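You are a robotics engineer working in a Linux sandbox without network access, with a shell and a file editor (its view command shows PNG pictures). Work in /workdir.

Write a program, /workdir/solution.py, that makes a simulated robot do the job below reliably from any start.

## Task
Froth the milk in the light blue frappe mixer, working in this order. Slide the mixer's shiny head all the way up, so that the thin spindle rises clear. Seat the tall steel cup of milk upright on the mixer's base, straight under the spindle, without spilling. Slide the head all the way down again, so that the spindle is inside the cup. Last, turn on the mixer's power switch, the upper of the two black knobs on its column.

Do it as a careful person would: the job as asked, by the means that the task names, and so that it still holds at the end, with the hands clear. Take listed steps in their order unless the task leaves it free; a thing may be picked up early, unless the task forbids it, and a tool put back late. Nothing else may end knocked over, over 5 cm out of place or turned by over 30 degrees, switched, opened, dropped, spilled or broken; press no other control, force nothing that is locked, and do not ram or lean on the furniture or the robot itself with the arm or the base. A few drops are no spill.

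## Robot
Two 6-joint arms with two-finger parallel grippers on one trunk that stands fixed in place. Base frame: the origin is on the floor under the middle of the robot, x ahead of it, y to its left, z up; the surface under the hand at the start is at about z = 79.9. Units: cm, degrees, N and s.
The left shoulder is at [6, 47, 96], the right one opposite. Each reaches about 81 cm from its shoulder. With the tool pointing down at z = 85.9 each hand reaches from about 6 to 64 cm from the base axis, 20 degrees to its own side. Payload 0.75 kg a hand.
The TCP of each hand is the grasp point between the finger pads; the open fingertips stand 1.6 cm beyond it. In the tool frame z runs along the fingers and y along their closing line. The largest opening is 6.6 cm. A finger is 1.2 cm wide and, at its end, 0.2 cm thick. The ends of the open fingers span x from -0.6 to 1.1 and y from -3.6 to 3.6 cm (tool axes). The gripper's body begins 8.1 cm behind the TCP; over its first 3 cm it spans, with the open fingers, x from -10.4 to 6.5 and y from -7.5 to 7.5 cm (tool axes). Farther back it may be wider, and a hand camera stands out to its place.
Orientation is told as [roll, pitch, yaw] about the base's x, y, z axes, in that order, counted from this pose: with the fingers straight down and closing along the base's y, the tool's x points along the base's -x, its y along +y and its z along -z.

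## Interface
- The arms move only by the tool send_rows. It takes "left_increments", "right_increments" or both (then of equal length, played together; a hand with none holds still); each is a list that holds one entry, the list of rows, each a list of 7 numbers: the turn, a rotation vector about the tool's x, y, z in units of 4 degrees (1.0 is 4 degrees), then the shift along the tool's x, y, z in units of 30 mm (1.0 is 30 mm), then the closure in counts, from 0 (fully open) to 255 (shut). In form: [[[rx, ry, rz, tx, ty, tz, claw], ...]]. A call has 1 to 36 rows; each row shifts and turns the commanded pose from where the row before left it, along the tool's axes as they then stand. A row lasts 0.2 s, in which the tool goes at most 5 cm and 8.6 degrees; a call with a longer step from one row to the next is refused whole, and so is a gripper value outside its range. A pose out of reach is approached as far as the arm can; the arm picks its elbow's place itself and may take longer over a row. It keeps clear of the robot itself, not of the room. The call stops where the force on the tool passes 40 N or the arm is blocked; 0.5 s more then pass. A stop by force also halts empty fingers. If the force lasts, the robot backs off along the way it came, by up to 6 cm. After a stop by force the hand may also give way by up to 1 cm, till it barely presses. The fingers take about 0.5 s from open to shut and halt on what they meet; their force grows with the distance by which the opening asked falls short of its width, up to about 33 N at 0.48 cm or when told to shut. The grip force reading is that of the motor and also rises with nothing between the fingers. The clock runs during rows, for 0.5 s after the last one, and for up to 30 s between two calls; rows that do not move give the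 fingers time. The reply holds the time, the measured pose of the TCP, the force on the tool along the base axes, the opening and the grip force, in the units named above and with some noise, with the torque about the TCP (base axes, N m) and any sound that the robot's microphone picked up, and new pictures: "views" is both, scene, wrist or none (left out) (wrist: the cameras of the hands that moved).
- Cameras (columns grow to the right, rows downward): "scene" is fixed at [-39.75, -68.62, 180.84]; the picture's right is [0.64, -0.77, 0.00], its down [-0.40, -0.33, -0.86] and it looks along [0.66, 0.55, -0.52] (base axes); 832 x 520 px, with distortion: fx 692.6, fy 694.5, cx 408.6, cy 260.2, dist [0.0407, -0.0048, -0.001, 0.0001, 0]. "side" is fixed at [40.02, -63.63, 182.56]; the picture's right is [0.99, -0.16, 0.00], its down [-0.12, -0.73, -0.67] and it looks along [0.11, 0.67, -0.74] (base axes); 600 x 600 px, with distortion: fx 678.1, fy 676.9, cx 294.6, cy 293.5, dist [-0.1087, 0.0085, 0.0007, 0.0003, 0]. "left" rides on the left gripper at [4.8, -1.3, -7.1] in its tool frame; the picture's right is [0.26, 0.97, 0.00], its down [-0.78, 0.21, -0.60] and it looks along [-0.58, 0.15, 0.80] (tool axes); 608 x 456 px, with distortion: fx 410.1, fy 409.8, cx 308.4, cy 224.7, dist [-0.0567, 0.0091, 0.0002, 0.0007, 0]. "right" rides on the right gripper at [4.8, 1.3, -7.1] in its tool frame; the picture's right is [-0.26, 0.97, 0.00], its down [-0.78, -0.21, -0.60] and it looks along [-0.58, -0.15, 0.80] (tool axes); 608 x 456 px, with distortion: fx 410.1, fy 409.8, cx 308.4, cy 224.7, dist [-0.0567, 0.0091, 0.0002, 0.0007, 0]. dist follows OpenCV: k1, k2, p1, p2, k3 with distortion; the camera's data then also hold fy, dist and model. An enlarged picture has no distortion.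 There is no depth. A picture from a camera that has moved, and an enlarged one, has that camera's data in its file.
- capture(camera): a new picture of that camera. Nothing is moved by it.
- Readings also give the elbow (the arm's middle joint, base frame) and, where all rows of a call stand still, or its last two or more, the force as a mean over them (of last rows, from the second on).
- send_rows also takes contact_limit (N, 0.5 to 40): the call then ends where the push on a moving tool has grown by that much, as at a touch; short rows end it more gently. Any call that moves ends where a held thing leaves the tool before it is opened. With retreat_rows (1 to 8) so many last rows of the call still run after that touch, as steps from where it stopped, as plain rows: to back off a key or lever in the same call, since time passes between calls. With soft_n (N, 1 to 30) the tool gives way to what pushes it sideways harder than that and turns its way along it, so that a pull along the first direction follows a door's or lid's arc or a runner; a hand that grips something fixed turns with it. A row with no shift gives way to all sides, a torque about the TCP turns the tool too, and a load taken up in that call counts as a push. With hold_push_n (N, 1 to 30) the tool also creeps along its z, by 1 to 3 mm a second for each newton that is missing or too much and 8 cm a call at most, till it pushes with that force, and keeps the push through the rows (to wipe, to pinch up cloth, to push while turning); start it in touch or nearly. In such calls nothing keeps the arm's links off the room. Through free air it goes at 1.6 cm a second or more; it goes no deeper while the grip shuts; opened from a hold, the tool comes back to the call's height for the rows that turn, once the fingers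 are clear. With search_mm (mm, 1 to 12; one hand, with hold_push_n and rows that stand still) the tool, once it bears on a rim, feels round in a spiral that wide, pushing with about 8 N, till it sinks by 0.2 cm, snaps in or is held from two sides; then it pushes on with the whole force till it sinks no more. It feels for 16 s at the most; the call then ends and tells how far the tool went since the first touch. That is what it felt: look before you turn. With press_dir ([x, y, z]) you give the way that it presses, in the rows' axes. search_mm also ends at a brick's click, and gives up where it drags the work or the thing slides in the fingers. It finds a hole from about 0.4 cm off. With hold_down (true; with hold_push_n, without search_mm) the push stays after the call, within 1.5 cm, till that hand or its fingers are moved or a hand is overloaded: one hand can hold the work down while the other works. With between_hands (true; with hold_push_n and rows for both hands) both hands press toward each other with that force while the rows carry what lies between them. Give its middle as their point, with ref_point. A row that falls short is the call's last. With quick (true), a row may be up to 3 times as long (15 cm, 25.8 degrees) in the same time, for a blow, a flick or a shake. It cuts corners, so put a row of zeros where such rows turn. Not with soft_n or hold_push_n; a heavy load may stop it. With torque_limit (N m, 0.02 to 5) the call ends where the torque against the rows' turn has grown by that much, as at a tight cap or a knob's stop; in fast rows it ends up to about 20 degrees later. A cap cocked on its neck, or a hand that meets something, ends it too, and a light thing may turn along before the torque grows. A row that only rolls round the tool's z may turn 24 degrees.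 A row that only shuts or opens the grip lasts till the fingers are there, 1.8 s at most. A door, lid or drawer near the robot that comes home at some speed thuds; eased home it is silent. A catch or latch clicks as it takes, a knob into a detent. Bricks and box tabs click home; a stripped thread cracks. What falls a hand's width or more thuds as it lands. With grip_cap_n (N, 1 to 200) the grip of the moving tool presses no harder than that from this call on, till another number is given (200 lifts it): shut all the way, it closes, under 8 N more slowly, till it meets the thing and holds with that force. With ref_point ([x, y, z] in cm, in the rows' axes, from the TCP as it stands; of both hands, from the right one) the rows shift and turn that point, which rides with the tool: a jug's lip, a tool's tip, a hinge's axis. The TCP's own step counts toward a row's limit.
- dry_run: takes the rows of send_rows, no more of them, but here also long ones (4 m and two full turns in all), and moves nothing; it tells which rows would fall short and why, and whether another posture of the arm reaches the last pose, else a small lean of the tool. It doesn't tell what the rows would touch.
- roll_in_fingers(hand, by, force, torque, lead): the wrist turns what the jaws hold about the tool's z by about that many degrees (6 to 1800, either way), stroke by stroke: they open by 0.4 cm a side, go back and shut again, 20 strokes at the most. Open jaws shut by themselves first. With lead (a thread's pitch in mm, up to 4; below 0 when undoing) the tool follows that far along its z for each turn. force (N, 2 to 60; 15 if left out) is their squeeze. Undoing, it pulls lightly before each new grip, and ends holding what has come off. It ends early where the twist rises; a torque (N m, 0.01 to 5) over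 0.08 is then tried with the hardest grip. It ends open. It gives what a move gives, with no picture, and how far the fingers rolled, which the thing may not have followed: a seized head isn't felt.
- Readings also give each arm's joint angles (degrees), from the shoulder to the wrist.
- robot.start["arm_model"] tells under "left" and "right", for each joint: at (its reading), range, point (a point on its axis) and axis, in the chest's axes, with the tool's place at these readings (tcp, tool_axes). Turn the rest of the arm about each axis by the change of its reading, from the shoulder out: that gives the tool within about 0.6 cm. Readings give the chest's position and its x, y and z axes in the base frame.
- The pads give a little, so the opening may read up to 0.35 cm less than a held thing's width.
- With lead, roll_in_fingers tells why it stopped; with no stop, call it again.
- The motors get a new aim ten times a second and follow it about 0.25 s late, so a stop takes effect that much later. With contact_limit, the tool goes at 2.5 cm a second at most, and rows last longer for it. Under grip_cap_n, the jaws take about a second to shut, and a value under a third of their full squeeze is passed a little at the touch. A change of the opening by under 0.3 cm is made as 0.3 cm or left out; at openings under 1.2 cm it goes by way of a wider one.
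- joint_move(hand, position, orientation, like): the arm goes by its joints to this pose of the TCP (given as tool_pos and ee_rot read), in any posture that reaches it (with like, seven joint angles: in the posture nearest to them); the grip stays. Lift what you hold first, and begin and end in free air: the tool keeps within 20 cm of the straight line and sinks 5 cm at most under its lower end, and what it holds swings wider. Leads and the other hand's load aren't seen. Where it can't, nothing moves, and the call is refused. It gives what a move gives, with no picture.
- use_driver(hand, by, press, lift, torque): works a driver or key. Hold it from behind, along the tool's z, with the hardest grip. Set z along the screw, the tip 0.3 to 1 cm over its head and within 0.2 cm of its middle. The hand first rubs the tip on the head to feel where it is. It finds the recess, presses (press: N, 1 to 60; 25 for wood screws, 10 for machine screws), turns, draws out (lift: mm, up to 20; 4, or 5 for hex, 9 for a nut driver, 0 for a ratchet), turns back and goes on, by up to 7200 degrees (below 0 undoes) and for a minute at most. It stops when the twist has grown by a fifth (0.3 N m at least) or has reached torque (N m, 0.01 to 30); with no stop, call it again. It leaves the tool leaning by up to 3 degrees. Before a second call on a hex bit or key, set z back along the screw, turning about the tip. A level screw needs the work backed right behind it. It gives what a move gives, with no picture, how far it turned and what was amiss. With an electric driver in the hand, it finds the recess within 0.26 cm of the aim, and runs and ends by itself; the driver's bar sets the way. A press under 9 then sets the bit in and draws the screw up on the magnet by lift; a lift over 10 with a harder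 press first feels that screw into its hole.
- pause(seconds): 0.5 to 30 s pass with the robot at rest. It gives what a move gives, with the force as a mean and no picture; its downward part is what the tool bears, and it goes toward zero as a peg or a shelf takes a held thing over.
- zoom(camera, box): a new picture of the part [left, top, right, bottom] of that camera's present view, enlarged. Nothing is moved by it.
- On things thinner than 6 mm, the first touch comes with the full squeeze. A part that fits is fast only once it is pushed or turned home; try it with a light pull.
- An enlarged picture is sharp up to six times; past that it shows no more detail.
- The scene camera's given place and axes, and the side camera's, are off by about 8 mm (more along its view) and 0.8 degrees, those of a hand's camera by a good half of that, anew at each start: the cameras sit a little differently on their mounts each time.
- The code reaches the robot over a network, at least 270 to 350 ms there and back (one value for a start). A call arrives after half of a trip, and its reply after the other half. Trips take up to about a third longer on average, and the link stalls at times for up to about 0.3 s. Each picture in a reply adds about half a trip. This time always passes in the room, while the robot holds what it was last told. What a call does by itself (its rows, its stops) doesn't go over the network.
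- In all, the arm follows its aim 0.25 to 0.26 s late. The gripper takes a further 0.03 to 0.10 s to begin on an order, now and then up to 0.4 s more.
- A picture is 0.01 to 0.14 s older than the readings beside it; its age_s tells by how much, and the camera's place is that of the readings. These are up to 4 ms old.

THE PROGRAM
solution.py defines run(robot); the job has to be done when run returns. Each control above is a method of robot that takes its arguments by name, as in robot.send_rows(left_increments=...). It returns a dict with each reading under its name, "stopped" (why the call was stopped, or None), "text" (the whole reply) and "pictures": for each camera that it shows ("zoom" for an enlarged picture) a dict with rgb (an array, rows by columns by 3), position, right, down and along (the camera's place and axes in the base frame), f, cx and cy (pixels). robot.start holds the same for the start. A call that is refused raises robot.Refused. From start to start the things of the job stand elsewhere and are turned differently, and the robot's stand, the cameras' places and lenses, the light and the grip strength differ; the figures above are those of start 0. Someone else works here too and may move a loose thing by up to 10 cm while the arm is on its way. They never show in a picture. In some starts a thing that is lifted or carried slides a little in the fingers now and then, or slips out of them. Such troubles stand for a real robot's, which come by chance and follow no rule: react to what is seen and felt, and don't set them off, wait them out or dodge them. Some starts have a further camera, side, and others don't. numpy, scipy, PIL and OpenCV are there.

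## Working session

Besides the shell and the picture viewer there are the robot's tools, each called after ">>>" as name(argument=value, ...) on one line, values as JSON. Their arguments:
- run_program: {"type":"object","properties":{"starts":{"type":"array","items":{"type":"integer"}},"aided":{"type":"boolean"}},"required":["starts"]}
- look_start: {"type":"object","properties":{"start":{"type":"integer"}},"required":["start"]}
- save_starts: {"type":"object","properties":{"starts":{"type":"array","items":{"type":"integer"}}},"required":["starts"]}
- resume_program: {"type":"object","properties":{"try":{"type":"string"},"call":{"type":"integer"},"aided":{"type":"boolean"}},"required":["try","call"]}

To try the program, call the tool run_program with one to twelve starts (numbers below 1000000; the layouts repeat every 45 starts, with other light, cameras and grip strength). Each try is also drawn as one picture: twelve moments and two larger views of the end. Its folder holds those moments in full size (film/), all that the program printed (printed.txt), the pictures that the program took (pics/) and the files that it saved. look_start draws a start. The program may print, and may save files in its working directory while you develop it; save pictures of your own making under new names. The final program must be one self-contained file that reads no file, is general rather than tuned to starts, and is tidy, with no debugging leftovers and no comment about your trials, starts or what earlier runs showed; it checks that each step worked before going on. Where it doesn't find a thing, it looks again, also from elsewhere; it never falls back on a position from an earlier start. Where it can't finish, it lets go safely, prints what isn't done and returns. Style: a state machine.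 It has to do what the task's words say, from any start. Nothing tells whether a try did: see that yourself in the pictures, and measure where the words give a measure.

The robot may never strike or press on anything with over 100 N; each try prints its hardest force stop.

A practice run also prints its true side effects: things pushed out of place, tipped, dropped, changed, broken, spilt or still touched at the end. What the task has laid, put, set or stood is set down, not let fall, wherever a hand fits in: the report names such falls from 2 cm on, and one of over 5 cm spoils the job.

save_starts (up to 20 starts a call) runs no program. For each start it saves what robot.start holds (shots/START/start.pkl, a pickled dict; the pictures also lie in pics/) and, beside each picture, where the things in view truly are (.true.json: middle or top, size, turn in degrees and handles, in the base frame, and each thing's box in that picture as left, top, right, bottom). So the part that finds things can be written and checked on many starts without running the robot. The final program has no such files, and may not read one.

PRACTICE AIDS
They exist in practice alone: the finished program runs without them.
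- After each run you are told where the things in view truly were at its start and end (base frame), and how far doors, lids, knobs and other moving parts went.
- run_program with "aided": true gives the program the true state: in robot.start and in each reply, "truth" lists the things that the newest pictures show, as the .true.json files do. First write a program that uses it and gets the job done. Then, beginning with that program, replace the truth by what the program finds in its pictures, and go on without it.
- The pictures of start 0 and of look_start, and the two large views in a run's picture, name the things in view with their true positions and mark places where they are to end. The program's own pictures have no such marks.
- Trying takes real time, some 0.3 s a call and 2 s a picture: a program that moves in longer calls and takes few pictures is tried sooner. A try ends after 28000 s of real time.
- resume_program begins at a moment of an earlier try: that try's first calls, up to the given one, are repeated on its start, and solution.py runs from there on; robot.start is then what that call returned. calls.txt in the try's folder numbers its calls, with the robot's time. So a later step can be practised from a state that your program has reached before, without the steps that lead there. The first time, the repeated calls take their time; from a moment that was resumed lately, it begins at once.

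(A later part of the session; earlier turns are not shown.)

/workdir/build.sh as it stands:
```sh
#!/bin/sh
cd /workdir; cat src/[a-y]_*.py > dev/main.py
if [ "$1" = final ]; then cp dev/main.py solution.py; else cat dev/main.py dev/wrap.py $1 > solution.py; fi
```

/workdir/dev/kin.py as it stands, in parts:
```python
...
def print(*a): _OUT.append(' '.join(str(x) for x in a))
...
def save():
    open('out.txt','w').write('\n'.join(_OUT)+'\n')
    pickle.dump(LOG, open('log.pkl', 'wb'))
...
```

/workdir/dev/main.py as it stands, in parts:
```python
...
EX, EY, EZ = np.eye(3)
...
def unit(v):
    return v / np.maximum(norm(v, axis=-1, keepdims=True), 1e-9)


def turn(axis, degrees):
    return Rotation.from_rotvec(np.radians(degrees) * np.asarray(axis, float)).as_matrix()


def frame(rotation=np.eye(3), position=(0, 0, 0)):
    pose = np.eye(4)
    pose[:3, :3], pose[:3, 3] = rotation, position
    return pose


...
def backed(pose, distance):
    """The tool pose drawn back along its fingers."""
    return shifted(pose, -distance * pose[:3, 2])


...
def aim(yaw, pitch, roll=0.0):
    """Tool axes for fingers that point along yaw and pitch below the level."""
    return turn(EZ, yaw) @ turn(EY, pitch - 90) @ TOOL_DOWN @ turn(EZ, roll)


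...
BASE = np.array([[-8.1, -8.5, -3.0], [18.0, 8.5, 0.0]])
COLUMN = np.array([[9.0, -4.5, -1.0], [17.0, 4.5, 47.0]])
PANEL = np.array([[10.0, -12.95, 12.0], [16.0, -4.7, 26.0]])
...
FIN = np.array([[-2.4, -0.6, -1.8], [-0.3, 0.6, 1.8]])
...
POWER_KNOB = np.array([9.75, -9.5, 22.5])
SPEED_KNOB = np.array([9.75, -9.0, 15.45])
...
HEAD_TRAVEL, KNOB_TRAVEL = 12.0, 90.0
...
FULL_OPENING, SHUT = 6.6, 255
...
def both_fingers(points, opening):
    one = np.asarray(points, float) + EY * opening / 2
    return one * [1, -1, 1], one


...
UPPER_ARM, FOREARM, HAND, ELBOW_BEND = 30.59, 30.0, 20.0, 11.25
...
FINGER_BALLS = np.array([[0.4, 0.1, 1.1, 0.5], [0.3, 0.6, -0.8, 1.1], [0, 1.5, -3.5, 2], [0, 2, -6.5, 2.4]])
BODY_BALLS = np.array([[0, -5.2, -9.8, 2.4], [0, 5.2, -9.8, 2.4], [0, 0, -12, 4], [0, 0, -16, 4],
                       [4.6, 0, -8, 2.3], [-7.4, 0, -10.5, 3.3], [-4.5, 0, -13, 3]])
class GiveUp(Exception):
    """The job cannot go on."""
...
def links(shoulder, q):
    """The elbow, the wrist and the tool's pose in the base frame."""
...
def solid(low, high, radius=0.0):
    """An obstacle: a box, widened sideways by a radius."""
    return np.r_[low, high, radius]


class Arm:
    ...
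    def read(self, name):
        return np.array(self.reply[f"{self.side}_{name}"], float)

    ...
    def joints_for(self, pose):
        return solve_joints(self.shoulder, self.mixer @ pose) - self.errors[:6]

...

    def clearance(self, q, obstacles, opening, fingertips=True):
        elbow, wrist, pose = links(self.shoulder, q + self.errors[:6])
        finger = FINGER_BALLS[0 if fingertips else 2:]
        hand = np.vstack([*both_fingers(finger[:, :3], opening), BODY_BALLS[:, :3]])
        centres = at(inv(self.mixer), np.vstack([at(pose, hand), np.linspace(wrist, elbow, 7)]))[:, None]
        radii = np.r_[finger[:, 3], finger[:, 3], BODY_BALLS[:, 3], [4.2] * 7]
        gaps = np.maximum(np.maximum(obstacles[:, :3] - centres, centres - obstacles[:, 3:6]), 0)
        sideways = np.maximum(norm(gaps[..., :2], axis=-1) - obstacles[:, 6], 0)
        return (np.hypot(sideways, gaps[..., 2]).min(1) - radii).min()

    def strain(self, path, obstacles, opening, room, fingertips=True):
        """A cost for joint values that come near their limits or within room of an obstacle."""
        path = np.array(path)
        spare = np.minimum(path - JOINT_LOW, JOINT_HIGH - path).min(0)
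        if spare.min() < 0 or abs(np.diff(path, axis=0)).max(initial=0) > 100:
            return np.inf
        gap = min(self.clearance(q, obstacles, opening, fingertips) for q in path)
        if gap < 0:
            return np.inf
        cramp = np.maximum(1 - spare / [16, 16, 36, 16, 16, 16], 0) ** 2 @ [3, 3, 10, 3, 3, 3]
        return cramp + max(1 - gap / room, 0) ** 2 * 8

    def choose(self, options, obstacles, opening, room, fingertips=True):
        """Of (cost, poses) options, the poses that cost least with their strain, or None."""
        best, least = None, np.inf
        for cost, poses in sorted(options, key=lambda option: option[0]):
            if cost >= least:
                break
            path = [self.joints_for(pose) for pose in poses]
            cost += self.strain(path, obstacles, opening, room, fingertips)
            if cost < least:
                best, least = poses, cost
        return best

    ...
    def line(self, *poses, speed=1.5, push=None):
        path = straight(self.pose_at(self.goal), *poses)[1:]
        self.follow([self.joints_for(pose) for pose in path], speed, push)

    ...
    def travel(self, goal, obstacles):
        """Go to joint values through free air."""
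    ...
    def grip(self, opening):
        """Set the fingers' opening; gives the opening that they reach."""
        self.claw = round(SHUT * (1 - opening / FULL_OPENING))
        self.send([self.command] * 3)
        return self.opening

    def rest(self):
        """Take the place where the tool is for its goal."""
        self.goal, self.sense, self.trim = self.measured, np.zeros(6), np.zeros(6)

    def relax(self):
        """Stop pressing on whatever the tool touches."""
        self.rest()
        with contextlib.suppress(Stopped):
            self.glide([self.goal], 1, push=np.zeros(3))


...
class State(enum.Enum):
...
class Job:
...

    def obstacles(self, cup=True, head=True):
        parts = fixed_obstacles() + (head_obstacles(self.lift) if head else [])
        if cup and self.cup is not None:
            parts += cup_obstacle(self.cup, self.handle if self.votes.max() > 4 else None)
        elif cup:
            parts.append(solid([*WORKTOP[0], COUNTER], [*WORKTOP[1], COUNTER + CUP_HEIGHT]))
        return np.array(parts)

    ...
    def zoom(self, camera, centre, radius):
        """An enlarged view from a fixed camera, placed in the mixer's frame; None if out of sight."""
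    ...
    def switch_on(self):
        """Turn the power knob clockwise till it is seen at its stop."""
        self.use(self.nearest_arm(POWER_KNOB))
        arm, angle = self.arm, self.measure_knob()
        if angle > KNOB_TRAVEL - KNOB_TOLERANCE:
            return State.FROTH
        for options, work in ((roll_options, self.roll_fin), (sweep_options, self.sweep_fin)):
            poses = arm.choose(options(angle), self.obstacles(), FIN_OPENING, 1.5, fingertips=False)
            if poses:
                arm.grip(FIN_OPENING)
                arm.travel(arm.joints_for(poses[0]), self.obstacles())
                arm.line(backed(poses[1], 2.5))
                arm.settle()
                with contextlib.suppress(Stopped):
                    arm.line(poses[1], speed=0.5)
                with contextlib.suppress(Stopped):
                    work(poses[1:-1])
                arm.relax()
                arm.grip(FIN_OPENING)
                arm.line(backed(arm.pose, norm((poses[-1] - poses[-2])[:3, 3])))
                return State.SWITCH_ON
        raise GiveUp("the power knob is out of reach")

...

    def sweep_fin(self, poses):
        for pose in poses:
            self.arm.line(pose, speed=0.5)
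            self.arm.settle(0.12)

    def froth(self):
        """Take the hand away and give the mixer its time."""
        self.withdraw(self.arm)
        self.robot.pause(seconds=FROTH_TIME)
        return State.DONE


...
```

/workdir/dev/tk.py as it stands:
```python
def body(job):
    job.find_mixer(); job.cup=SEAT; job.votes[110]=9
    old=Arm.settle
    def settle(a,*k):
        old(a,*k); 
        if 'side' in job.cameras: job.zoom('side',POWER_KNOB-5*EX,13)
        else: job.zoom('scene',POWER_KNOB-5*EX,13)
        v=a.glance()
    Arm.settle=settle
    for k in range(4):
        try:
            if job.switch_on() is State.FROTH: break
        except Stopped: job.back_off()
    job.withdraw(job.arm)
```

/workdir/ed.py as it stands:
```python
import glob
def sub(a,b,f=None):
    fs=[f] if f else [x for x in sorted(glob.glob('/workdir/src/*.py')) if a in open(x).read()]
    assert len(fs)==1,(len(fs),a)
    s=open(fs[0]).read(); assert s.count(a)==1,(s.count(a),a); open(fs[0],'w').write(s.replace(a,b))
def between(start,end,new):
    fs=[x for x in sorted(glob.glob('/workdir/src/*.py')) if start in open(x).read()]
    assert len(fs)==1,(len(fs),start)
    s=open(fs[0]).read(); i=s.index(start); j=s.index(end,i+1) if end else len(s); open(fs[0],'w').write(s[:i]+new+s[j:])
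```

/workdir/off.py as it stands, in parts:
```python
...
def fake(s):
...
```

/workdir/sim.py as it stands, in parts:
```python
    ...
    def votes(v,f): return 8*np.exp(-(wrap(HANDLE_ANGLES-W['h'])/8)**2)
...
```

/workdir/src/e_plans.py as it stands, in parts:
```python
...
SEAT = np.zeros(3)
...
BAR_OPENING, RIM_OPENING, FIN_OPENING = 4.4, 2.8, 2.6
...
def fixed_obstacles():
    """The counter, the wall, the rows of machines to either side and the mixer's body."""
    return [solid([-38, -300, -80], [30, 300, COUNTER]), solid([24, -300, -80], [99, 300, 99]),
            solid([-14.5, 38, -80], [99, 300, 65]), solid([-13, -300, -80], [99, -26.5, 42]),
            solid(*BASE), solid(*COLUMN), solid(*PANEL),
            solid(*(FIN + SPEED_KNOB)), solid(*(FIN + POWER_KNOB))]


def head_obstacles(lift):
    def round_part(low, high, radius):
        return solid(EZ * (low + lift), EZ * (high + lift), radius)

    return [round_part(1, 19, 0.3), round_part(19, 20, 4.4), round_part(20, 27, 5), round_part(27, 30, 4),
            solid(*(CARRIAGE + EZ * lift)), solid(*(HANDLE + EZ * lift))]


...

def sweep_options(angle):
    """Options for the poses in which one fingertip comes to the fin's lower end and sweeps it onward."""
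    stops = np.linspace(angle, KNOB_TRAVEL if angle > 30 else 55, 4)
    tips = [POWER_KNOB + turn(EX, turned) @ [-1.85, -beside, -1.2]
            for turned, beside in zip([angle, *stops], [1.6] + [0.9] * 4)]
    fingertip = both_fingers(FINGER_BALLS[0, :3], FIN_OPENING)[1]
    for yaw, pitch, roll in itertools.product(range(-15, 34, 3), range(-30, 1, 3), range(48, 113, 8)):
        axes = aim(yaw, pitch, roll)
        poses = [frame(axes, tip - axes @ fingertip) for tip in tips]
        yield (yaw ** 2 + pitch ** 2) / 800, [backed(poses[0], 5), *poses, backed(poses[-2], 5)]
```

View /workdir/v/m.png

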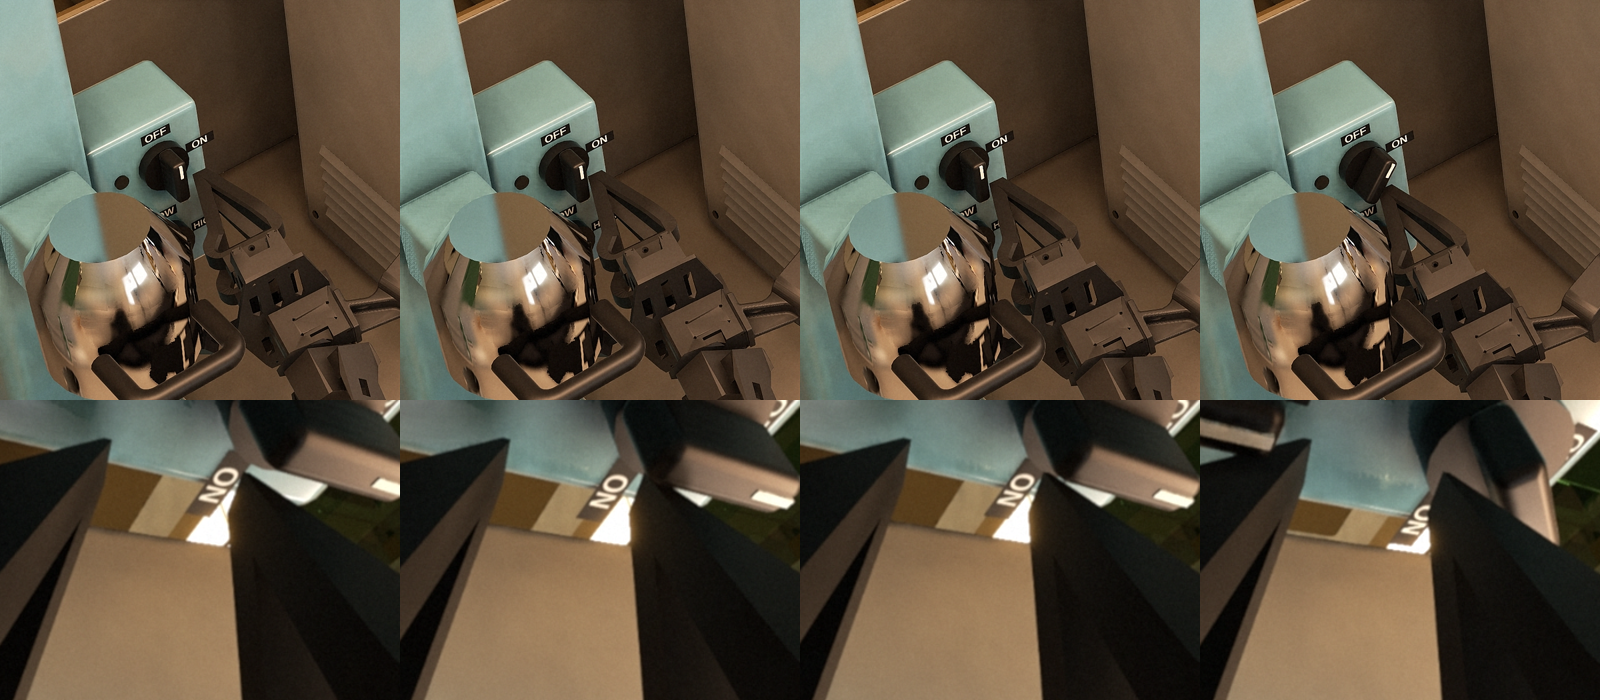

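```bash
cd /workdir && cat > kf.py <<'E'
import pickle,sys,numpy as np
np.set_printoptions(suppress=True,linewidth=200,precision=1)
L=pickle.load(open('runs/%s/log.pkl'%sys.argv[1],'rb'))
for e in L:
    if any(k in e['tag'] for k in sys.argv[2:]):
        K=[t['now'] for t in e['r'].get('truth',[]) if t['name']=='power switch of the frappe mixer']
        print('%.0f'%e['r']['t'],e['tag'][:6],e['q'],e['cmd']-e['q'],K,e['r'][e['side']+'_grip_width'],'S' if e['r']['stopped'] else '', [l for l in e['r']['text'].split('\n') if 'sound' in l])
E
python3 kf.py 040_start63 sweep | head -70
```

```text
44 line<s [-38.1  66.   33.9 127.6  44.3 -48.4] [ 0.3 -0.6  0.3  0.4 -0.  -0.8] [0.0] 2.6  []
45 settle [-38.   66.1  33.7 127.5  45.  -48.4] [ 0.1 -0.7  1.2  0.4  0.7 -1. ] [0.0] 2.6  []
47 settle [-38.   66.2  35.2 128.1  45.3 -49.3] [-0.  -0.7  0.5 -0.2  0.5 -0.2] [0.0] 2.6  []
49 settle [-38.   66.1  34.6 128.3  45.4 -49.5] [-0.1 -0.6 -0.9 -0.2  0.2 -0.1] [0.0] 2.6  []
50 settle [-38.   66.1  34.2 128.6  45.  -49.5] [-0.1 -0.6 -0.8 -0.5  0.   0. ] [0.0] 2.6  []
54 line<s [-37.9  63.9  37.9 129.3  46.  -50.8] [ 0.3 -2.9  0.7  0.7  0.5 -1.2] [0.0] 2.6  []
55 settle [-37.9  63.7  38.3 129.9  46.  -51.6] [ 0.5 -2.8  0.8  0.   0.4 -0.7] [0.2] 2.6  []
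57 settle [-37.8  63.6  38.8 129.9  45.9 -51.4] [ 0.7 -2.7  0.7 -0.2  0.4 -0.9] [0.4] 2.62  []
59 settle [-37.8  63.3  39.4 130.   45.8 -52. ] [ 0.9 -2.4  0.3 -0.5  0.4 -0.5] [1.5] 2.6  []
60 settle [-37.8  63.   40.  130.1  45.8 -52.1] [ 1.2 -2.1 -0.2 -0.6  0.2 -0.4] [2.0] 2.6  []
62 settle [-37.8  63.1  39.9 130.1  45.8 -52.2] [ 1.5 -2.1 -0.4 -0.5 -0.3 -0.4] [2.0] 2.6  []
65 line<s [-37.4  62.3  42.4 131.2  46.6 -53.7] [ 1.3 -2.2 -0.4 -0.4  0.1 -0.5] [36.0] 2.6  []
67 settle [-37.1  62.2  41.9 130.4  45.9 -53.7] [ 1.2 -2.1 -1.1  0.6  0.1 -0.6] [55.9] 2.55  []
69 settle [-37.   62.2  42.1 131.4  46.1 -54.7] [ 0.9 -2.2 -1.1  0.3  0.5  0.4] [59.1] 2.53  []
70 settle [-37.   62.2  42.  131.3  46.1 -54.4] [ 0.8 -2.2 -0.8  0.6  0.7  0.6] [59.2] 2.55  []
72 settle [-37.   62.2  42.  131.3  46.1 -54.1] [ 0.6 -2.2 -0.6  0.9  0.8  0.6] [59.3] 2.56  []
74 settle [-37.   62.3  42.  131.8  46.3 -53.9] [ 0.4 -2.3 -0.4  0.6  0.8  0.6] [61.1] 2.53  []
77 line<s [-37.   61.4  44.3 133.7  47.2 -54.8] [ 0.8 -2.4 -0.2 -0.2  0.5  0. ] [61.6] 2.6  []
79 settle [-37.   61.2  44.5 133.3  47.1 -55.7] [ 0.9 -2.2 -1.1 -0.7  0.2  0.2] [61.6] 2.6  []
80 settle [-37.   61.1  44.2 132.9  46.7 -55.8] [ 1.1 -2.1 -1.2 -0.5  0.1  0.3] [65.6] 2.55  []
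82 settle [-37.   61.3  44.  132.8  46.8 -55.8] [ 1.2 -2.3 -0.3 -0.7  0.3  0.5] [66.2] 2.56  []
84 settle [-37.   61.2  44.1 133.   46.8 -55.7] [ 1.3 -2.2  0.1 -1.   0.7  0.7] [66.2] 2.58  []
86 settle [-37.   60.8  44.8 132.9  46.9 -55.8] [ 1.5 -1.8 -0.4 -1.2  0.8  1. ] [66.2] 2.6  []
89 line<s [-36.8  59.8  46.9 133.4  47.5 -56.2] [ 1.6 -1.9 -0.4 -0.8  0.6  0.1] [72.0] 2.55  []
90 settle [-36.7  59.8  46.7 132.9  47.2 -55.9] [ 1.8 -1.9 -0.6 -0.2 -0.2 -0.5] [74.4] 2.51  []
92 settle [-36.7  59.7  46.6 132.9  47.  -56. ] [ 1.9 -1.9 -0.4  0.  -0.3 -0.9] [74.4] 2.49  []
94 settle [-36.6  59.7  46.6 133.2  46.9 -56.6] [ 2.  -1.9 -0.2 -0.1 -0.3 -0.5] [77.6] 2.51  []
95 settle [-36.5  59.7  46.8 133.9  47.  -57.2] [ 2.  -1.8 -0.2 -0.6 -0.3  0.1] [78.1] 2.51  []
97 settle [-36.5  59.5  47.1 133.7  46.8 -57.2] [ 2.  -1.6 -0.3 -0.6 -0.1  0.2] [79.1] 2.51  []
131 line<s [-38.5  64.5  38.3 125.2  50.6 -54.5] [ 0.8  0.1 -1.1 -0.1 -0.3 -0.1] [79.5] 2.6  []
132 settle [-38.4  64.5  38.4 125.4  50.4 -55.2] [ 1.2  0.1 -1.2 -0.4  0.1  0.3] [79.5] 2.6  []
134 settle [-38.4  64.6  38.2 125.6  50.7 -55.4] [ 1.6 -0.  -1.  -0.6  0.5  0.7] [79.5] 2.65  []
136 settle [-38.4  64.6  38.3 125.6  50.7 -55.5] [ 2.   0.  -1.2 -0.8  0.7  1.1] [79.5] 2.65  []
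138 settle [-38.4  64.5  38.5 125.6  50.7 -55.4] [ 2.4  0.2 -1.4 -0.9  0.9  1.5] [79.5] 2.65  []
139 settle [-38.5  64.8  37.9 125.1  50.7 -54.5] [ 2.9 -0.1 -0.8 -0.5  0.9  0.8] [79.5] 2.65  []
142 line<s [-38.4  63.9  39.  125.6  50.4 -54.6] [ 0.  -1.2  0.   0.   0.  -0. ] [79.5] 2.6 S []
176 line<s [-38.5  65.1  37.7 125.2  50.7 -54.6] [ 0.7 -0.9  0.3  0.1 -0.3 -0.1] [79.3] 2.59  []
178 settle [-38.6  65.1  37.6 125.1  50.9 -55. ] [ 1.2 -1.   0.2  0.1  0.6  0.3] [79.3] 2.66  []
180 settle [-38.6  65.2  37.6 125.4  51.1 -55. ] [ 1.7 -1.   0.  -0.   0.8  0.7] [79.3] 2.69  []
182 settle [-38.6  65.7  36.9 125.3  51.2 -54.4] [ 2.3 -1.5  0.5 -0.   0.7  0.3] [79.3] 2.66  []
183 settle [-38.6  65.5  36.9 124.9  51.2 -54.4] [ 2.8 -1.4  0.2  0.2  0.9  0.4] [79.3] 2.69  []
185 settle [-38.6  65.7  36.6 124.8  51.2 -54.1] [ 3.3 -1.5  0.3  0.3  1.   0.3] [79.3] 2.67  []
188 line<s [-38.6  65.4  37.1 125.3  51.1 -54.4] [-0.  -1.5  0.   0.   0.  -0. ] [79.3] 2.6 S []
220 line<s [-38.5  64.8  37.8 125.3  50.7 -54.4] [ 0.6 -0.6 -0.1  0.2 -0.3 -0.1] [79.3] 2.59  []
222 settle [-38.4  64.9  37.7 125.6  50.9 -55.1] [ 1.1 -0.7  0.6 -0.3  0.8  0.3] [79.3] 2.6  []
224 settle [-38.5  64.8  38.2 126.3  51.3 -55.2] [ 1.5 -0.7  0.7 -1.4  0.8  0.8] [79.3] 2.58  []
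226 settle [-38.5  64.8  38.3 126.3  51.3 -55.4] [ 2.  -0.7  0.4 -2.   0.7  1. ] [79.3] 2.58  []
227 settle [-38.6  64.6  38.1 124.9  51.2 -55.4] [ 2.7 -0.5  0.2 -1.1  0.6  1.1] [79.3] 2.59  []
229 settle [-38.6  64.6  38.1 125.   51.1 -54.9] [ 3.3 -0.5  0.6 -1.   0.3  1.2] [79.3] 2.58  []
232 line<s [-38.5  63.6  39.6 125.1  50.5 -55.2] [ 0.  -1.4  0.   0.  -0.  -0. ] [79.3] 2.6 S []
```

```bash
cd /workdir && ls runs/040_start63/pics | grep png | tr '\n' ' '; sed 's/ C\[[^]]*\] t[^ ]* h[-0-9]*//; s/ H0.0//; s/ H-0.0//' runs/040_start63/out.txt | awk '$1>95 && $1<146 || /look/' | cut -c1-150; python3 - <<'E'
from PIL import Image
import glob
Z=sorted(glob.glob('runs/040_start63/pics/*zoom.png'))
m=Image.new('RGB',(1600,400+300))
for k,z in enumerate([Z[3],Z[5],Z[6],Z[7]]):
    n=int(z.split('/')[-1][:3]); 
    m.paste(Image.open(z).resize((400,400)),(k*400,0)); m.paste(Image.open('runs/040_start63/pics/%03d_left.png'%(n+1)).resize((400,300)),(k*400,400))
m.save('v/m.png')
E
```

```text
000_left.png 000_right.png 000_scene.png 000_side.png 001_left.png 002_right.png 003_scene.png 004_side.png 006_left.png 009_left.png 012_left.png 014_left.png 017_left.png 023_zoom.png 024_left.png 033_zoom.png 034_left.png 043_zoom.png 044_left.png 053_zoom.png 054_left.png 063_zoom.png 064_left.png 073_zoom.png 074_left.png 082_left.png 087_zoom.png 088_left.png 098_zoom.png 099_left.png 108_left.png 114_zoom.png 115_left.png 124_zoom.png 125_left.png 134_left.png 139_zoom.png 140_left.png 149_zoom.png 150_left.png 5.8 l travel<look_at [-32.4 12.3 29.4] e [-0.2 0.2 0.6] F [8 -6 9] w 6.59 q [-45 -31 112 13 65 -22] K0.0
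look 1 l 1 dq [0.1 0. 0. 3.8 -0.7 0.9] off [-0.21 -0.11 -1.02]
9.5 l travel<look_at [-27.5 -4.9 26.5] e [-0.3 0. 0.4] F [-7 12 -7] w 6.59 q [-56 -5 94 26 54 -87] K0.0
look 2 l 2 dq [-0. 0.1 0.2 0.9 0.5 2.9] off [0.06 0.11 0.09]
14.7 l travel<look_at [-19.5 19.8 24.2] e [-0. -0. 0.5] F [11 -4 7] w 6.59 q [-12 -23 119 -7 41 52] K0.0
look 3 l 3 dq [-0.2 0. 0.1 0.9 0.8 2.6] off [0.17 0.08 0.1 ]
18.3 l travel<look_at [-18.8 7.2 19.8] e [0.1 0.1 0.4] F [-9 5 -3] w 6.59 q [-32 -10 117 12 28 -20] K0.0
look 4 l 4 dq [-0.1 0. 0.1 0.6 0.7 3. ] off [0.41 0.13 -0.28]
21.9 l travel<look_at [-17. -10.9 25.5] e [-0.2 -0.1 0. ] F [-13 21 -11] w 6.59 q [-54 27 53 31 75 -57] K0.0
look 5 l 5 dq [-0.1 -0. 0.3 0.7 0.7 2.9] off [-0.03 0.02 0.29]
95.4 l settle<sweep_fin [7.1 -9.6 19.6] e [-0.1 -0.1 0.1] F [14 -22 -5] w 2.51 q [-37 60 47 134 47 -57] K78.1
97.1 l settle<sweep_fin [7.1 -9.6 19.6] e [-0.1 -0.1 0.1] F [14 -22 -5] w 2.51 q [-37 59 47 134 47 -57] K79.1
100.0 l relax<switch_on [7.1 -9.6 19.6] e [-0. -0. 0.] F [8 -7 -2] w 2.52 q [-37 60 47 134 47 -57] K79.2
101.5 l grip<switch_on [7.1 -9.6 19.6] e [-0. -0. 0.] F [10 -8 -1] w 2.52 q [-37 60 47 134 47 -57] K79.3
104.0 l line<switch_on [2.7 -8.5 18. ] e [0.3 0.3 -0.1] F [21 -17 -8] w 2.6 q [-39 52 66 137 57 -64] K79.5
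111.2 l travel<look_at [-17. -11. 25.7] e [-0.2 -0.2 0.1] F [-16 21 -11] w 2.6 q [-54 27 53 31 75 -58] K79.5
111.2 l learn_lag<travel [-17. -11. 25.7] e [-0.2 -0.2 0.1] F [-16 21 -11] w 2.6 q [-54 27 53 31 75 -58] K79.5
113.0 l grip<look_at [-16.9 -10.9 25.8] e [-0.1 -0.1 0.3] F [-7 10 -3] w 6.59 q [-54 28 52 32 75 -58] K79.5
look 6 l 6 dq [-0.1 -0.1 0.3 0.8 0.7 2.8] off [-0.04 0.04 0.24]
116.2 l grip<switch_on [-16.9 -10.9 25.8] e [-0.1 -0.1 0.1] F [-14 21 -12] w 2.6 q [-54 28 52 32 75 -58] K79.5
123.0 l travel<switch_on [2.5 -9.1 17.7] e [0.1 0.1 0. ] F [-19 16 5] w 2.6 q [-41 56 59 129 60 -63] K79.5
123.0 l learn_lag<travel [2.5 -9.1 17.7] e [0.1 0.1 0. ] F [-19 16 5] w 2.6 q [-41 56 59 129 60 -63] K79.5
124.9 l line<switch_on [4.9 -9.3 18.3] e [0.1 0. -0.1] F [-24 18 4] w 2.6 q [-40 59 50 128 56 -60] K79.5
129.1 l line<switch_on [6.8 -10. 19.2] e [-0.4 -0.5 -0. ] F [-28 18 5] w 2.6 q [-38 64 38 125 51 -55] K79.5
130.8 l line<sweep_fin [6.8 -10. 19.2] e [-0.4 -0.5 -0. ] F [-29 18 4] w 2.6 q [-38 65 38 125 51 -55] K79.5
132.5 l settle<sweep_fin [6.9 -10. 19.2] e [-0.3 -0.5 -0. ] F [-26 13 3] w 2.6 q [-38 64 38 125 50 -55] K79.5
134.2 l settle<sweep_fin [6.8 -9.9 19.2] e [-0.3 -0.5 -0. ] F [5 -10 2] w 2.65 q [-38 65 38 126 51 -55] K79.5
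135.9 l settle<sweep_fin [6.9 -9.9 19.2] e [-0.3 -0.5 -0. ] F [-24 11 4] w 2.65 q [-38 65 38 126 51 -55] K79.5
137.6 l settle<sweep_fin [6.9 -9.9 19.2] e [-0.3 -0.5 -0. ] F [-21 5 3] w 2.65 q [-38 64 38 126 51 -55] K79.5
139.3 l settle<sweep_fin [6.9 -9.9 19.2] e [-0.3 -0.5 -0. ] F [-29 8 4] w 2.65 q [-38 65 38 125 51 -55] K79.5
142.2 l line<sweep_fin [6.8 -10. 19.4] e [0. 0. 0.] F [-18 13 2] w 2.6 q [-38 64 39 126 50 -55] K79.5 stopped in row 4 (left hand): the force on the t
143.9 l relax<switch_on [6.9 -9.9 19.8] e [0.1 0. 0.4] F [-28 20 2] w 2.58 q [-38 64 38 125 50 -54] K79.3
145.4 l grip<switch_on [6.9 -9.9 19.8] e [0.1 0. 0.4] F [-30 21 2] w 2.58 q [-38 64 38 125 50 -54] K79.3
155.2 l travel<look_at [-16.8 -11. 25.3] e [-0. -0.2 -0.3] F [-16 20 -11] w 2.6 q [-54 27 54 32 74 -59] K79.3
156.9 l grip<look_at [-16.8 -11. 25.3] e [0.1 -0.2 -0.3] F [-13 16 -10] w 6.59 q [-54 28 53 32 74 -58] K79.3
look 7 l 7 dq [-0.2 -0.1 0.3 0.8 0.8 2.8] off [-0.06 0.02 0.23]
200.7 l travel<look_at [-16.9 -10.8 25.3] e [-0.1 0. -0.3] F [-15 19 -11] w 2.6 q [-54 27 55 31 74 -58] K79.3
202.4 l grip<look_at [-16.8 -10.7 25.3] e [-0. 0.1 -0.3] F [-8 10 -4] w 6.59 q [-54 27 54 32 74 -58] K79.3
look 8 l 8 dq [-0.2 -0.1 0.4 0.8 0.8 2.8] off [-0.04 0. 0.2 ]
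```

View /workdir/v/m.png

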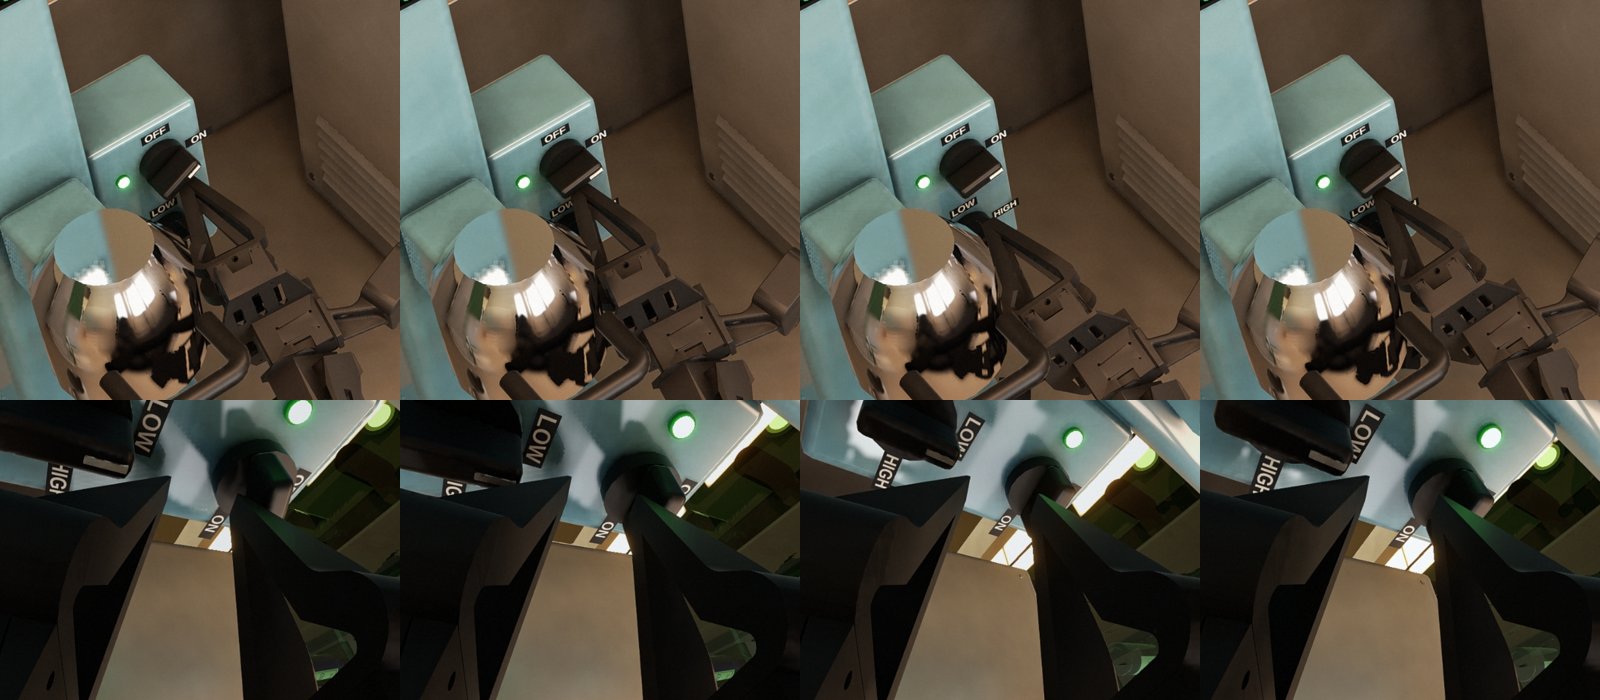

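```bash
cd /workdir && python3 - <<'E'
from ed import *
s=open('src/e_plans.py').read()
s=s[:s.index('def sweep_options')]+'''def sweep_options(angle):
    """Options for the poses in which one finger of the open hand, swung from the wrist, sweeps the fin on.

    It takes the fin's lower end for the first half of the way, and its upper end for the rest.
    """
    end, onward = (-1, 60) if angle < 35 else (1, KNOB_TRAVEL + 20)
    start, goal = (POWER_KNOB + turn(EX, turned) @ [-1.85, end * beside, end * 1.2]
                   for turned, beside in ((angle, 1.4), (onward, 0.7)))
    fingertip = both_fingers(FINGER_BALLS[0, :3], FULL_OPENING)[1]
    for yaw, pitch, roll in itertools.product(range(-16, 33, 2), range(-21, 1, 3), range(40, 73, 8)):
        axes = aim(yaw, pitch, roll)
        wrist = start - axes @ (fingertip + HAND * EZ)
        swing = Rotation.from_rotvec(np.cross(unit(start - wrist), unit(goal - wrist))).as_matrix()
        first, last = (backed(frame(turned, wrist), -HAND) for turned in (axes, swing @ axes))
        yield (yaw ** 2 + pitch ** 2) / 800, [backed(first, 5), first, last, backed(last, 5)]


'''
open('src/e_plans.py','w').write(s)
between('''    def sweep_fin(self, poses):''','''    def froth(self):''','''    def sweep_fin(self, poses):
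        """Push harder bit by bit till the finger has come to the end of its stroke."""
        way = unit((poses[-1] - poses[0])[:3, 3])
        for force in np.arange(0, 15, 1.5):
            self.arm.line(poses[-1], speed=0.5, push=force * way)
            if (poses[-1] - self.arm.pose)[:3, 3] @ way < 0.15:
                break

''')
sub('''    def clearance(self, q, obstacles, opening, fingertips=True):
        elbow, wrist, pose = links(self.shoulder, q + self.errors[:6])
        finger = FINGER_BALLS[0 if fingertips else 2:]
        hand = np.vstack([*both_fingers(finger[:, :3], opening), BODY_BALLS[:, :3]])
''','''    def clearance(self, q, obstacles, opening):
        elbow, wrist, pose = links(self.shoulder, q + self.errors[:6])
        hand = np.vstack([*both_fingers(FINGER_BALLS[:, :3], opening), BODY_BALLS[:, :3]])
''')
sub("np.r_[finger[:, 3], finger[:, 3], BODY","np.r_[FINGER_BALLS[:, 3], FINGER_BALLS[:, 3], BODY")
sub("def strain(self, path, obstacles, opening, room, fingertips=True):","def strain(self, path, obstacles, opening, room):")
sub("self.clearance(q, obstacles, opening, fingertips) for","self.clearance(q, obstacles, opening) for")
sub("def choose(self, options, obstacles, opening, room, fingertips=True):","def choose(self, options, obstacles, opening, room):")
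sub("obstacles, opening, room, fingertips)","obstacles, opening, room)")
sub('''            solid(*BASE), solid(*COLUMN), solid(*PANEL),
            solid(*(FIN + SPEED_KNOB)), solid(*(FIN + POWER_KNOB))]''','''            solid(*BASE), solid(*COLUMN), solid(*PANEL), solid(*(FIN + SPEED_KNOB), 1)]''')
sub('''    def obstacles(self, cup=True, head=True):
        parts = fixed_obstacles() + (head_obstacles(self.lift) if head else [])
''','''    def obstacles(self, cup=True, head=True, knob=True):
        parts = fixed_obstacles() + (head_obstacles(self.lift) if head else [])
        if knob:
            parts.append(solid(*(FIN + POWER_KNOB)))
''')
between('''        for options, work in ((roll_options''','''        raise GiveUp("the power knob is out of reach")''','''        for options, opening, work in ((roll_options, FIN_OPENING, self.roll_fin),
                                       (sweep_options, FULL_OPENING, self.sweep_fin)):
            poses = arm.choose(options(angle), self.obstacles(knob=False), opening, 1.5)
            if poses:
                arm.grip(opening)
                arm.travel(arm.joints_for(poses[0]), self.obstacles())
                arm.line(backed(poses[1], 2.5))
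                arm.settle()
                with contextlib.suppress(Stopped):
                    arm.line(poses[1], speed=0.5)
                with contextlib.suppress(Stopped):
                    work(poses[1:-1])
                arm.relax()
                arm.grip(opening)
                arm.line(arm.pose @ inv(poses[-2]) @ poses[-1])
                return State.SWITCH_ON
''')
E
./build.sh dev/tk.py; cat > kn7.py <<'E'
import os; os.environ['OMP_NUM_THREADS']=os.environ['OPENBLAS_NUM_THREADS']='1'
from off import *
import time
j=fake(int(sys.argv[1])); j.cup=SEAT; j.votes[:]=0; j.votes[int(sys.argv[2])//3]=9; a=j.arms[0]; ob=j.obstacles(knob=False); print(a.root)
names=['counter','wall','left','right','base','column','panel','speed','spindle','h1','h2','h3','carr','handle','cup','cuph']
for ang in (0,30,36,50,60,80):
  R=[];t=time.time()
  for (y,p,r),(c,P) in zip(itertools.product(range(-16, 33, 2), range(-21, 1, 3), range(40, 73, 8)),sweep_options(ang)):
    Q=np.array([a.joints_for(x) for x in P])
    if Q[:,2].min()<26 or Q[:,1].max()>69: continue
    g=[a.clearance(q,ob,FULL_OPENING) for q in Q]
    R.append((min(g),y,p,r,np.array(g),Q))
  R.sort(key=lambda r:-r[0]); print(ang,sum(r[0]>0 for r in R))
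  for g,y,p,r,G,Q in R[:3]:
    who=[names[np.argmin([a.clearance(q,o[None],FULL_OPENING) for o in ob])] for q in Q[[0,1,-2,-1]]]
    print(y,p,r,G.round(1),Q[1].round(),Q[:,2].min().round(),who)
E
python3 kn7.py 1008 330; cat kn3.py
```

```text
[-53.79  33.46  12.2 ]
0 22
-8 0 64 [1.6 1.6 0.6 1. ] [-40.  63.  32.  95.  39. -33.] 32.0 ['handle', 'panel', 'h2', 'handle']
-8 -3 64 [1.7 1.6 0.6 1.1] [-40.  64.  32. 101.  40. -38.] 32.0 ['handle', 'panel', 'h2', 'handle']
-8 -6 64 [1.9 1.6 0.6 1.3] [-40.  65.  30. 106.  40. -42.] 30.0 ['handle', 'panel', 'h2', 'h2']
30 27
-4 0 64 [1.9 1.6 0.7 1.5] [-40.  66.  27.  93.  43. -29.] 27.0 ['handle', 'panel', 'speed', 'handle']
-4 -3 64 [2.1 1.5 0.7 1.6] [-40.  67.  26.  98.  44. -34.] 26.0 ['handle', 'panel', 'speed', 'handle']
-6 0 64 [1.4 1.5 0.6 1. ] [-40.  62.  33.  96.  41. -34.] 33.0 ['handle', 'h2', 'h2', 'handle']
36 11
-4 -9 56 [0.6 0.4 1.2 1.1] [-40.  65.  26. 105.  44. -46.] 26.0 ['handle', 'h2', 'panel', 'handle']
-4 -6 56 [0.6 0.3 1.3 1.1] [-40.  64.  27. 100.  43. -42.] 27.0 ['handle', 'h2', 'panel', 'handle']
-6 -15 64 [0.6 0.1 0.9 1.2] [-38.  65.  31. 119.  44. -52.] 31.0 ['handle', 'h1', 'panel', 'handle']
50 18
-6 -12 56 [0.5 0.6 1.2 1. ] [-39.  66.  27. 111.  43. -52.] 27.0 ['handle', 'h2', 'panel', 'handle']
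-6 -9 56 [0.5 0.6 1.3 0.9] [-39.  64.  29. 107.  42. -49.] 29.0 ['handle', 'h2', 'panel', 'handle']
-6 -6 56 [0.5 0.4 1.3 0.9] [-40.  62.  30. 102.  41. -44.] 30.0 ['handle', 'h2', 'panel', 'handle']
60 25
-6 -6 56 [0.8 0.7 1.3 1.1] [-40.  64.  27. 100.  41. -42.] 27.0 ['handle', 'h2', 'panel', 'handle']
-8 -15 56 [0.6 0.6 1.1 1. ] [-39.  67.  27. 118.  42. -58.] 27.0 ['handle', 'h2', 'h2', 'handle']
-8 -15 64 [0.8 0.5 1.  1.2] [-38.  66.  30. 120.  42. -52.] 30.0 ['handle', 'panel', 'panel', 'handle']
80 50
-8 -9 56 [0.8 1.2 1.3 1. ] [-40.  65.  27. 107.  40. -49.] 27.0 ['handle', 'h2', 'panel', 'handle']
-8 -6 56 [0.8 1.1 1.4 1. ] [-40.  63.  28. 102.  39. -44.] 28.0 ['handle', 'h2', 'panel', 'handle']
-8 -12 64 [1.2 0.8 1.2 1.4] [-39.  66.  28. 113.  41. -47.] 28.0 ['handle', 'h1', 'panel', 'handle']
import os; os.environ['OMP_NUM_THREADS']=os.environ['OPENBLAS_NUM_THREADS']='1'
from off import *
import multiprocessing as mp
def one(s):
    j=fake(s); j.cup=SEAT; rng=np.random.default_rng(s); a=j.nearest_arm(POWER_KNOB); out=[]; bad=0
    for k in range(12):
        e=np.zeros(18); e[:6]=rng.normal(size=6)*JOINT_ERRORS; e[6:12]=rng.normal(size=6)*[.7,.7,.7,.3,.3,.7]; a.set_errors(e)
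        j.votes=8*np.exp(-(wrap(HANDLE_ANGLES-rng.uniform(0,360))/8)**2)
        for ang in (0,30,70):
            p=a.choose(knob_options(ang),j.obstacles(),FIN_OPENING,1.5,fingertips=False)
            if not p: bad+=1+99*(ang==0)
            elif ang==0:
                Q=np.array([a.joints_for(x) for x in p])
                out.append((bearing(p[1][:,2]),np.degrees(np.arcsin(-p[1][2,2])),Q[:,2].min(),min(a.clearance(q,j.obstacles(),FIN_OPENING,False) for q in Q)))
    out=np.array(out)
    return '%d %s bad %d yaw %s pitch %s q2 %.0f gap %.2f'%(s,a.side[0],bad,np.unique(out[:,0].round()),np.unique(out[:,1].round()),out[:,2].min(),out[:,3].min())
if __name__=='__main__':
    for r in mp.Pool().map(one,[int(x) for x in sys.argv[1:]] or range(45),1): print(r)
```

```bash
cd /workdir && sed -i 's/knob_options(ang),j.obstacles(),FIN_OPENING,1.5,fingertips=False/roll_options(ang),j.obstacles(knob=False),FIN_OPENING,1.5/; s/j.obstacles(),FIN_OPENING,False/j.obstacles(knob=False),FIN_OPENING/' kn3.py && time python3 kn3.py $(seq 0 44) 542 514 562 520 567 525 526
```

```text
0 r bad 0 yaw [28.] pitch [-5.  0.] q2 60 gap 0.92
1 r bad 0 yaw [24.] pitch [-10.  -5.   0.] q2 45 gap 0.11
2 r bad 0 yaw [28.] pitch [-5.  0.] q2 54 gap 0.92
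3 r bad 0 yaw [20.] pitch [25. 30.] q2 47 gap 0.48
4 r bad 0 yaw [20. 24. 28.] pitch [ 0. 25. 30.] q2 43 gap 0.13
5 r bad 0 yaw [20. 24. 28.] pitch [-10.  -5.   0.  25.  30.] q2 47 gap 0.25
6 r bad 0 yaw [20. 24.] pitch [-10.  20.  25.] q2 36 gap 0.25
7 r bad 0 yaw [20. 28.] pitch [ 0.  5. 30.] q2 54 gap 0.63
8 r bad 0 yaw [24. 28.] pitch [-10.  -5.   0.  20.] q2 47 gap 0.25
9 r bad 0 yaw [28.] pitch [-10.  -5.] q2 43 gap 0.92
10 r bad 0 yaw [28.] pitch [-10.  -5.] q2 51 gap 0.92
11 r bad 0 yaw [20.] pitch [30.] q2 54 gap 0.63
12 r bad 0 yaw [28.] pitch [-5.  0.] q2 58 gap 0.92
13 r bad 0 yaw [16. 28.] pitch [-10.  -5.] q2 49 gap 0.56
14 r bad 0 yaw [20. 28.] pitch [-5. 20. 25.] q2 41 gap 0.48
15 r bad 0 yaw [20. 24.] pitch [ 0. 25. 30.] q2 41 gap 0.13
16 r bad 0 yaw [20. 28.] pitch [ 0. 25. 30.] q2 45 gap 0.48
17 r bad 0 yaw [20. 28.] pitch [ 5. 25. 30.] q2 41 gap 0.48
18 l bad 0 yaw [16.] pitch [-5.] q2 35 gap 0.56
19 r bad 0 yaw [20. 28.] pitch [ 0.  5. 25. 30.] q2 46 gap 0.48
20 r bad 0 yaw [28.] pitch [-10.  -5.] q2 42 gap 0.92
21 r bad 0 yaw [20. 24. 28.] pitch [-10.   0.  25.] q2 35 gap 0.25
22 r bad 0 yaw [24.] pitch [-10.] q2 51 gap 0.25
23 r bad 0 yaw [20. 28.] pitch [ 0.  5. 25. 30.] q2 51 gap 0.48
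24 r bad 0 yaw [20. 24.] pitch [-10.  25.] q2 45 gap 0.25
25 r bad 0 yaw [20. 28.] pitch [-5.  0.  5. 25. 30.] q2 49 gap 0.48
26 r bad 0 yaw [28.] pitch [-10.  -5.] q2 50 gap 0.92
27 r bad 0 yaw [24. 28.] pitch [-10.  -5.   0.   5.] q2 56 gap 0.13
28 r bad 0 yaw [20. 28.] pitch [ 0. 30.] q2 50 gap 0.63
29 r bad 0 yaw [20.] pitch [25. 30.] q2 47 gap 0.48
30 r bad 0 yaw [28.] pitch [-10.  -5.   0.] q2 49 gap 0.92
31 r bad 0 yaw [16. 28.] pitch [-10.  -5.   0.] q2 32 gap 0.50
32 r bad 0 yaw [20. 28.] pitch [ 0.  5. 30.] q2 54 gap 0.63
33 l bad 0 yaw [16.] pitch [-5.] q2 44 gap 0.56
34 r bad 0 yaw [28.] pitch [-5.  0.] q2 66 gap 0.92
35 r bad 0 yaw [20.] pitch [30.] q2 54 gap 0.63
36 r bad 0 yaw [24. 28.] pitch [-10.  -5.   0.] q2 50 gap 0.13
37 r bad 0 yaw [20. 28.] pitch [ 0.  5. 25. 30.] q2 49 gap 0.48
38 r bad 0 yaw [28.] pitch [-5.  0.] q2 54 gap 0.92
39 r bad 0 yaw [20. 28.] pitch [ 0. 30.] q2 52 gap 0.63
40 r bad 0 yaw [20.] pitch [25. 30.] q2 45 gap 0.48
41 r bad 0 yaw [28.] pitch [-10.  -5.] q2 31 gap 0.92
42 r bad 0 yaw [28.] pitch [-5.  0.  5.] q2 55 gap 0.92
43 r bad 0 yaw [20. 28.] pitch [ 0.  5. 30.] q2 52 gap 0.63
44 r bad 0 yaw [20. 28.] pitch [ 0.  5. 25.] q2 37 gap 0.48
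542 r bad 0 yaw [28.] pitch [-10.  -5.] q2 56 gap 0.92
514 r bad 0 yaw [28.] pitch [-10.  -5.   0.] q2 81 gap 0.92
562 r bad 0 yaw [20.] pitch [25. 30.] q2 53 gap 0.48
520 r bad 0 yaw [24.] pitch [-10.  -5.   0.] q2 45 gap 0.11
567 r bad 0 yaw [20. 28.] pitch [ 0.  5. 30.] q2 50 gap 0.63
525 r bad 0 yaw [28.] pitch [0.] q2 77 gap 0.93
526 r bad 0 yaw [28.] pitch [-5.  0.] q2 55 gap 0.92
real	2m24.153s
user	4m41.084s
sys	0m0.165s
```

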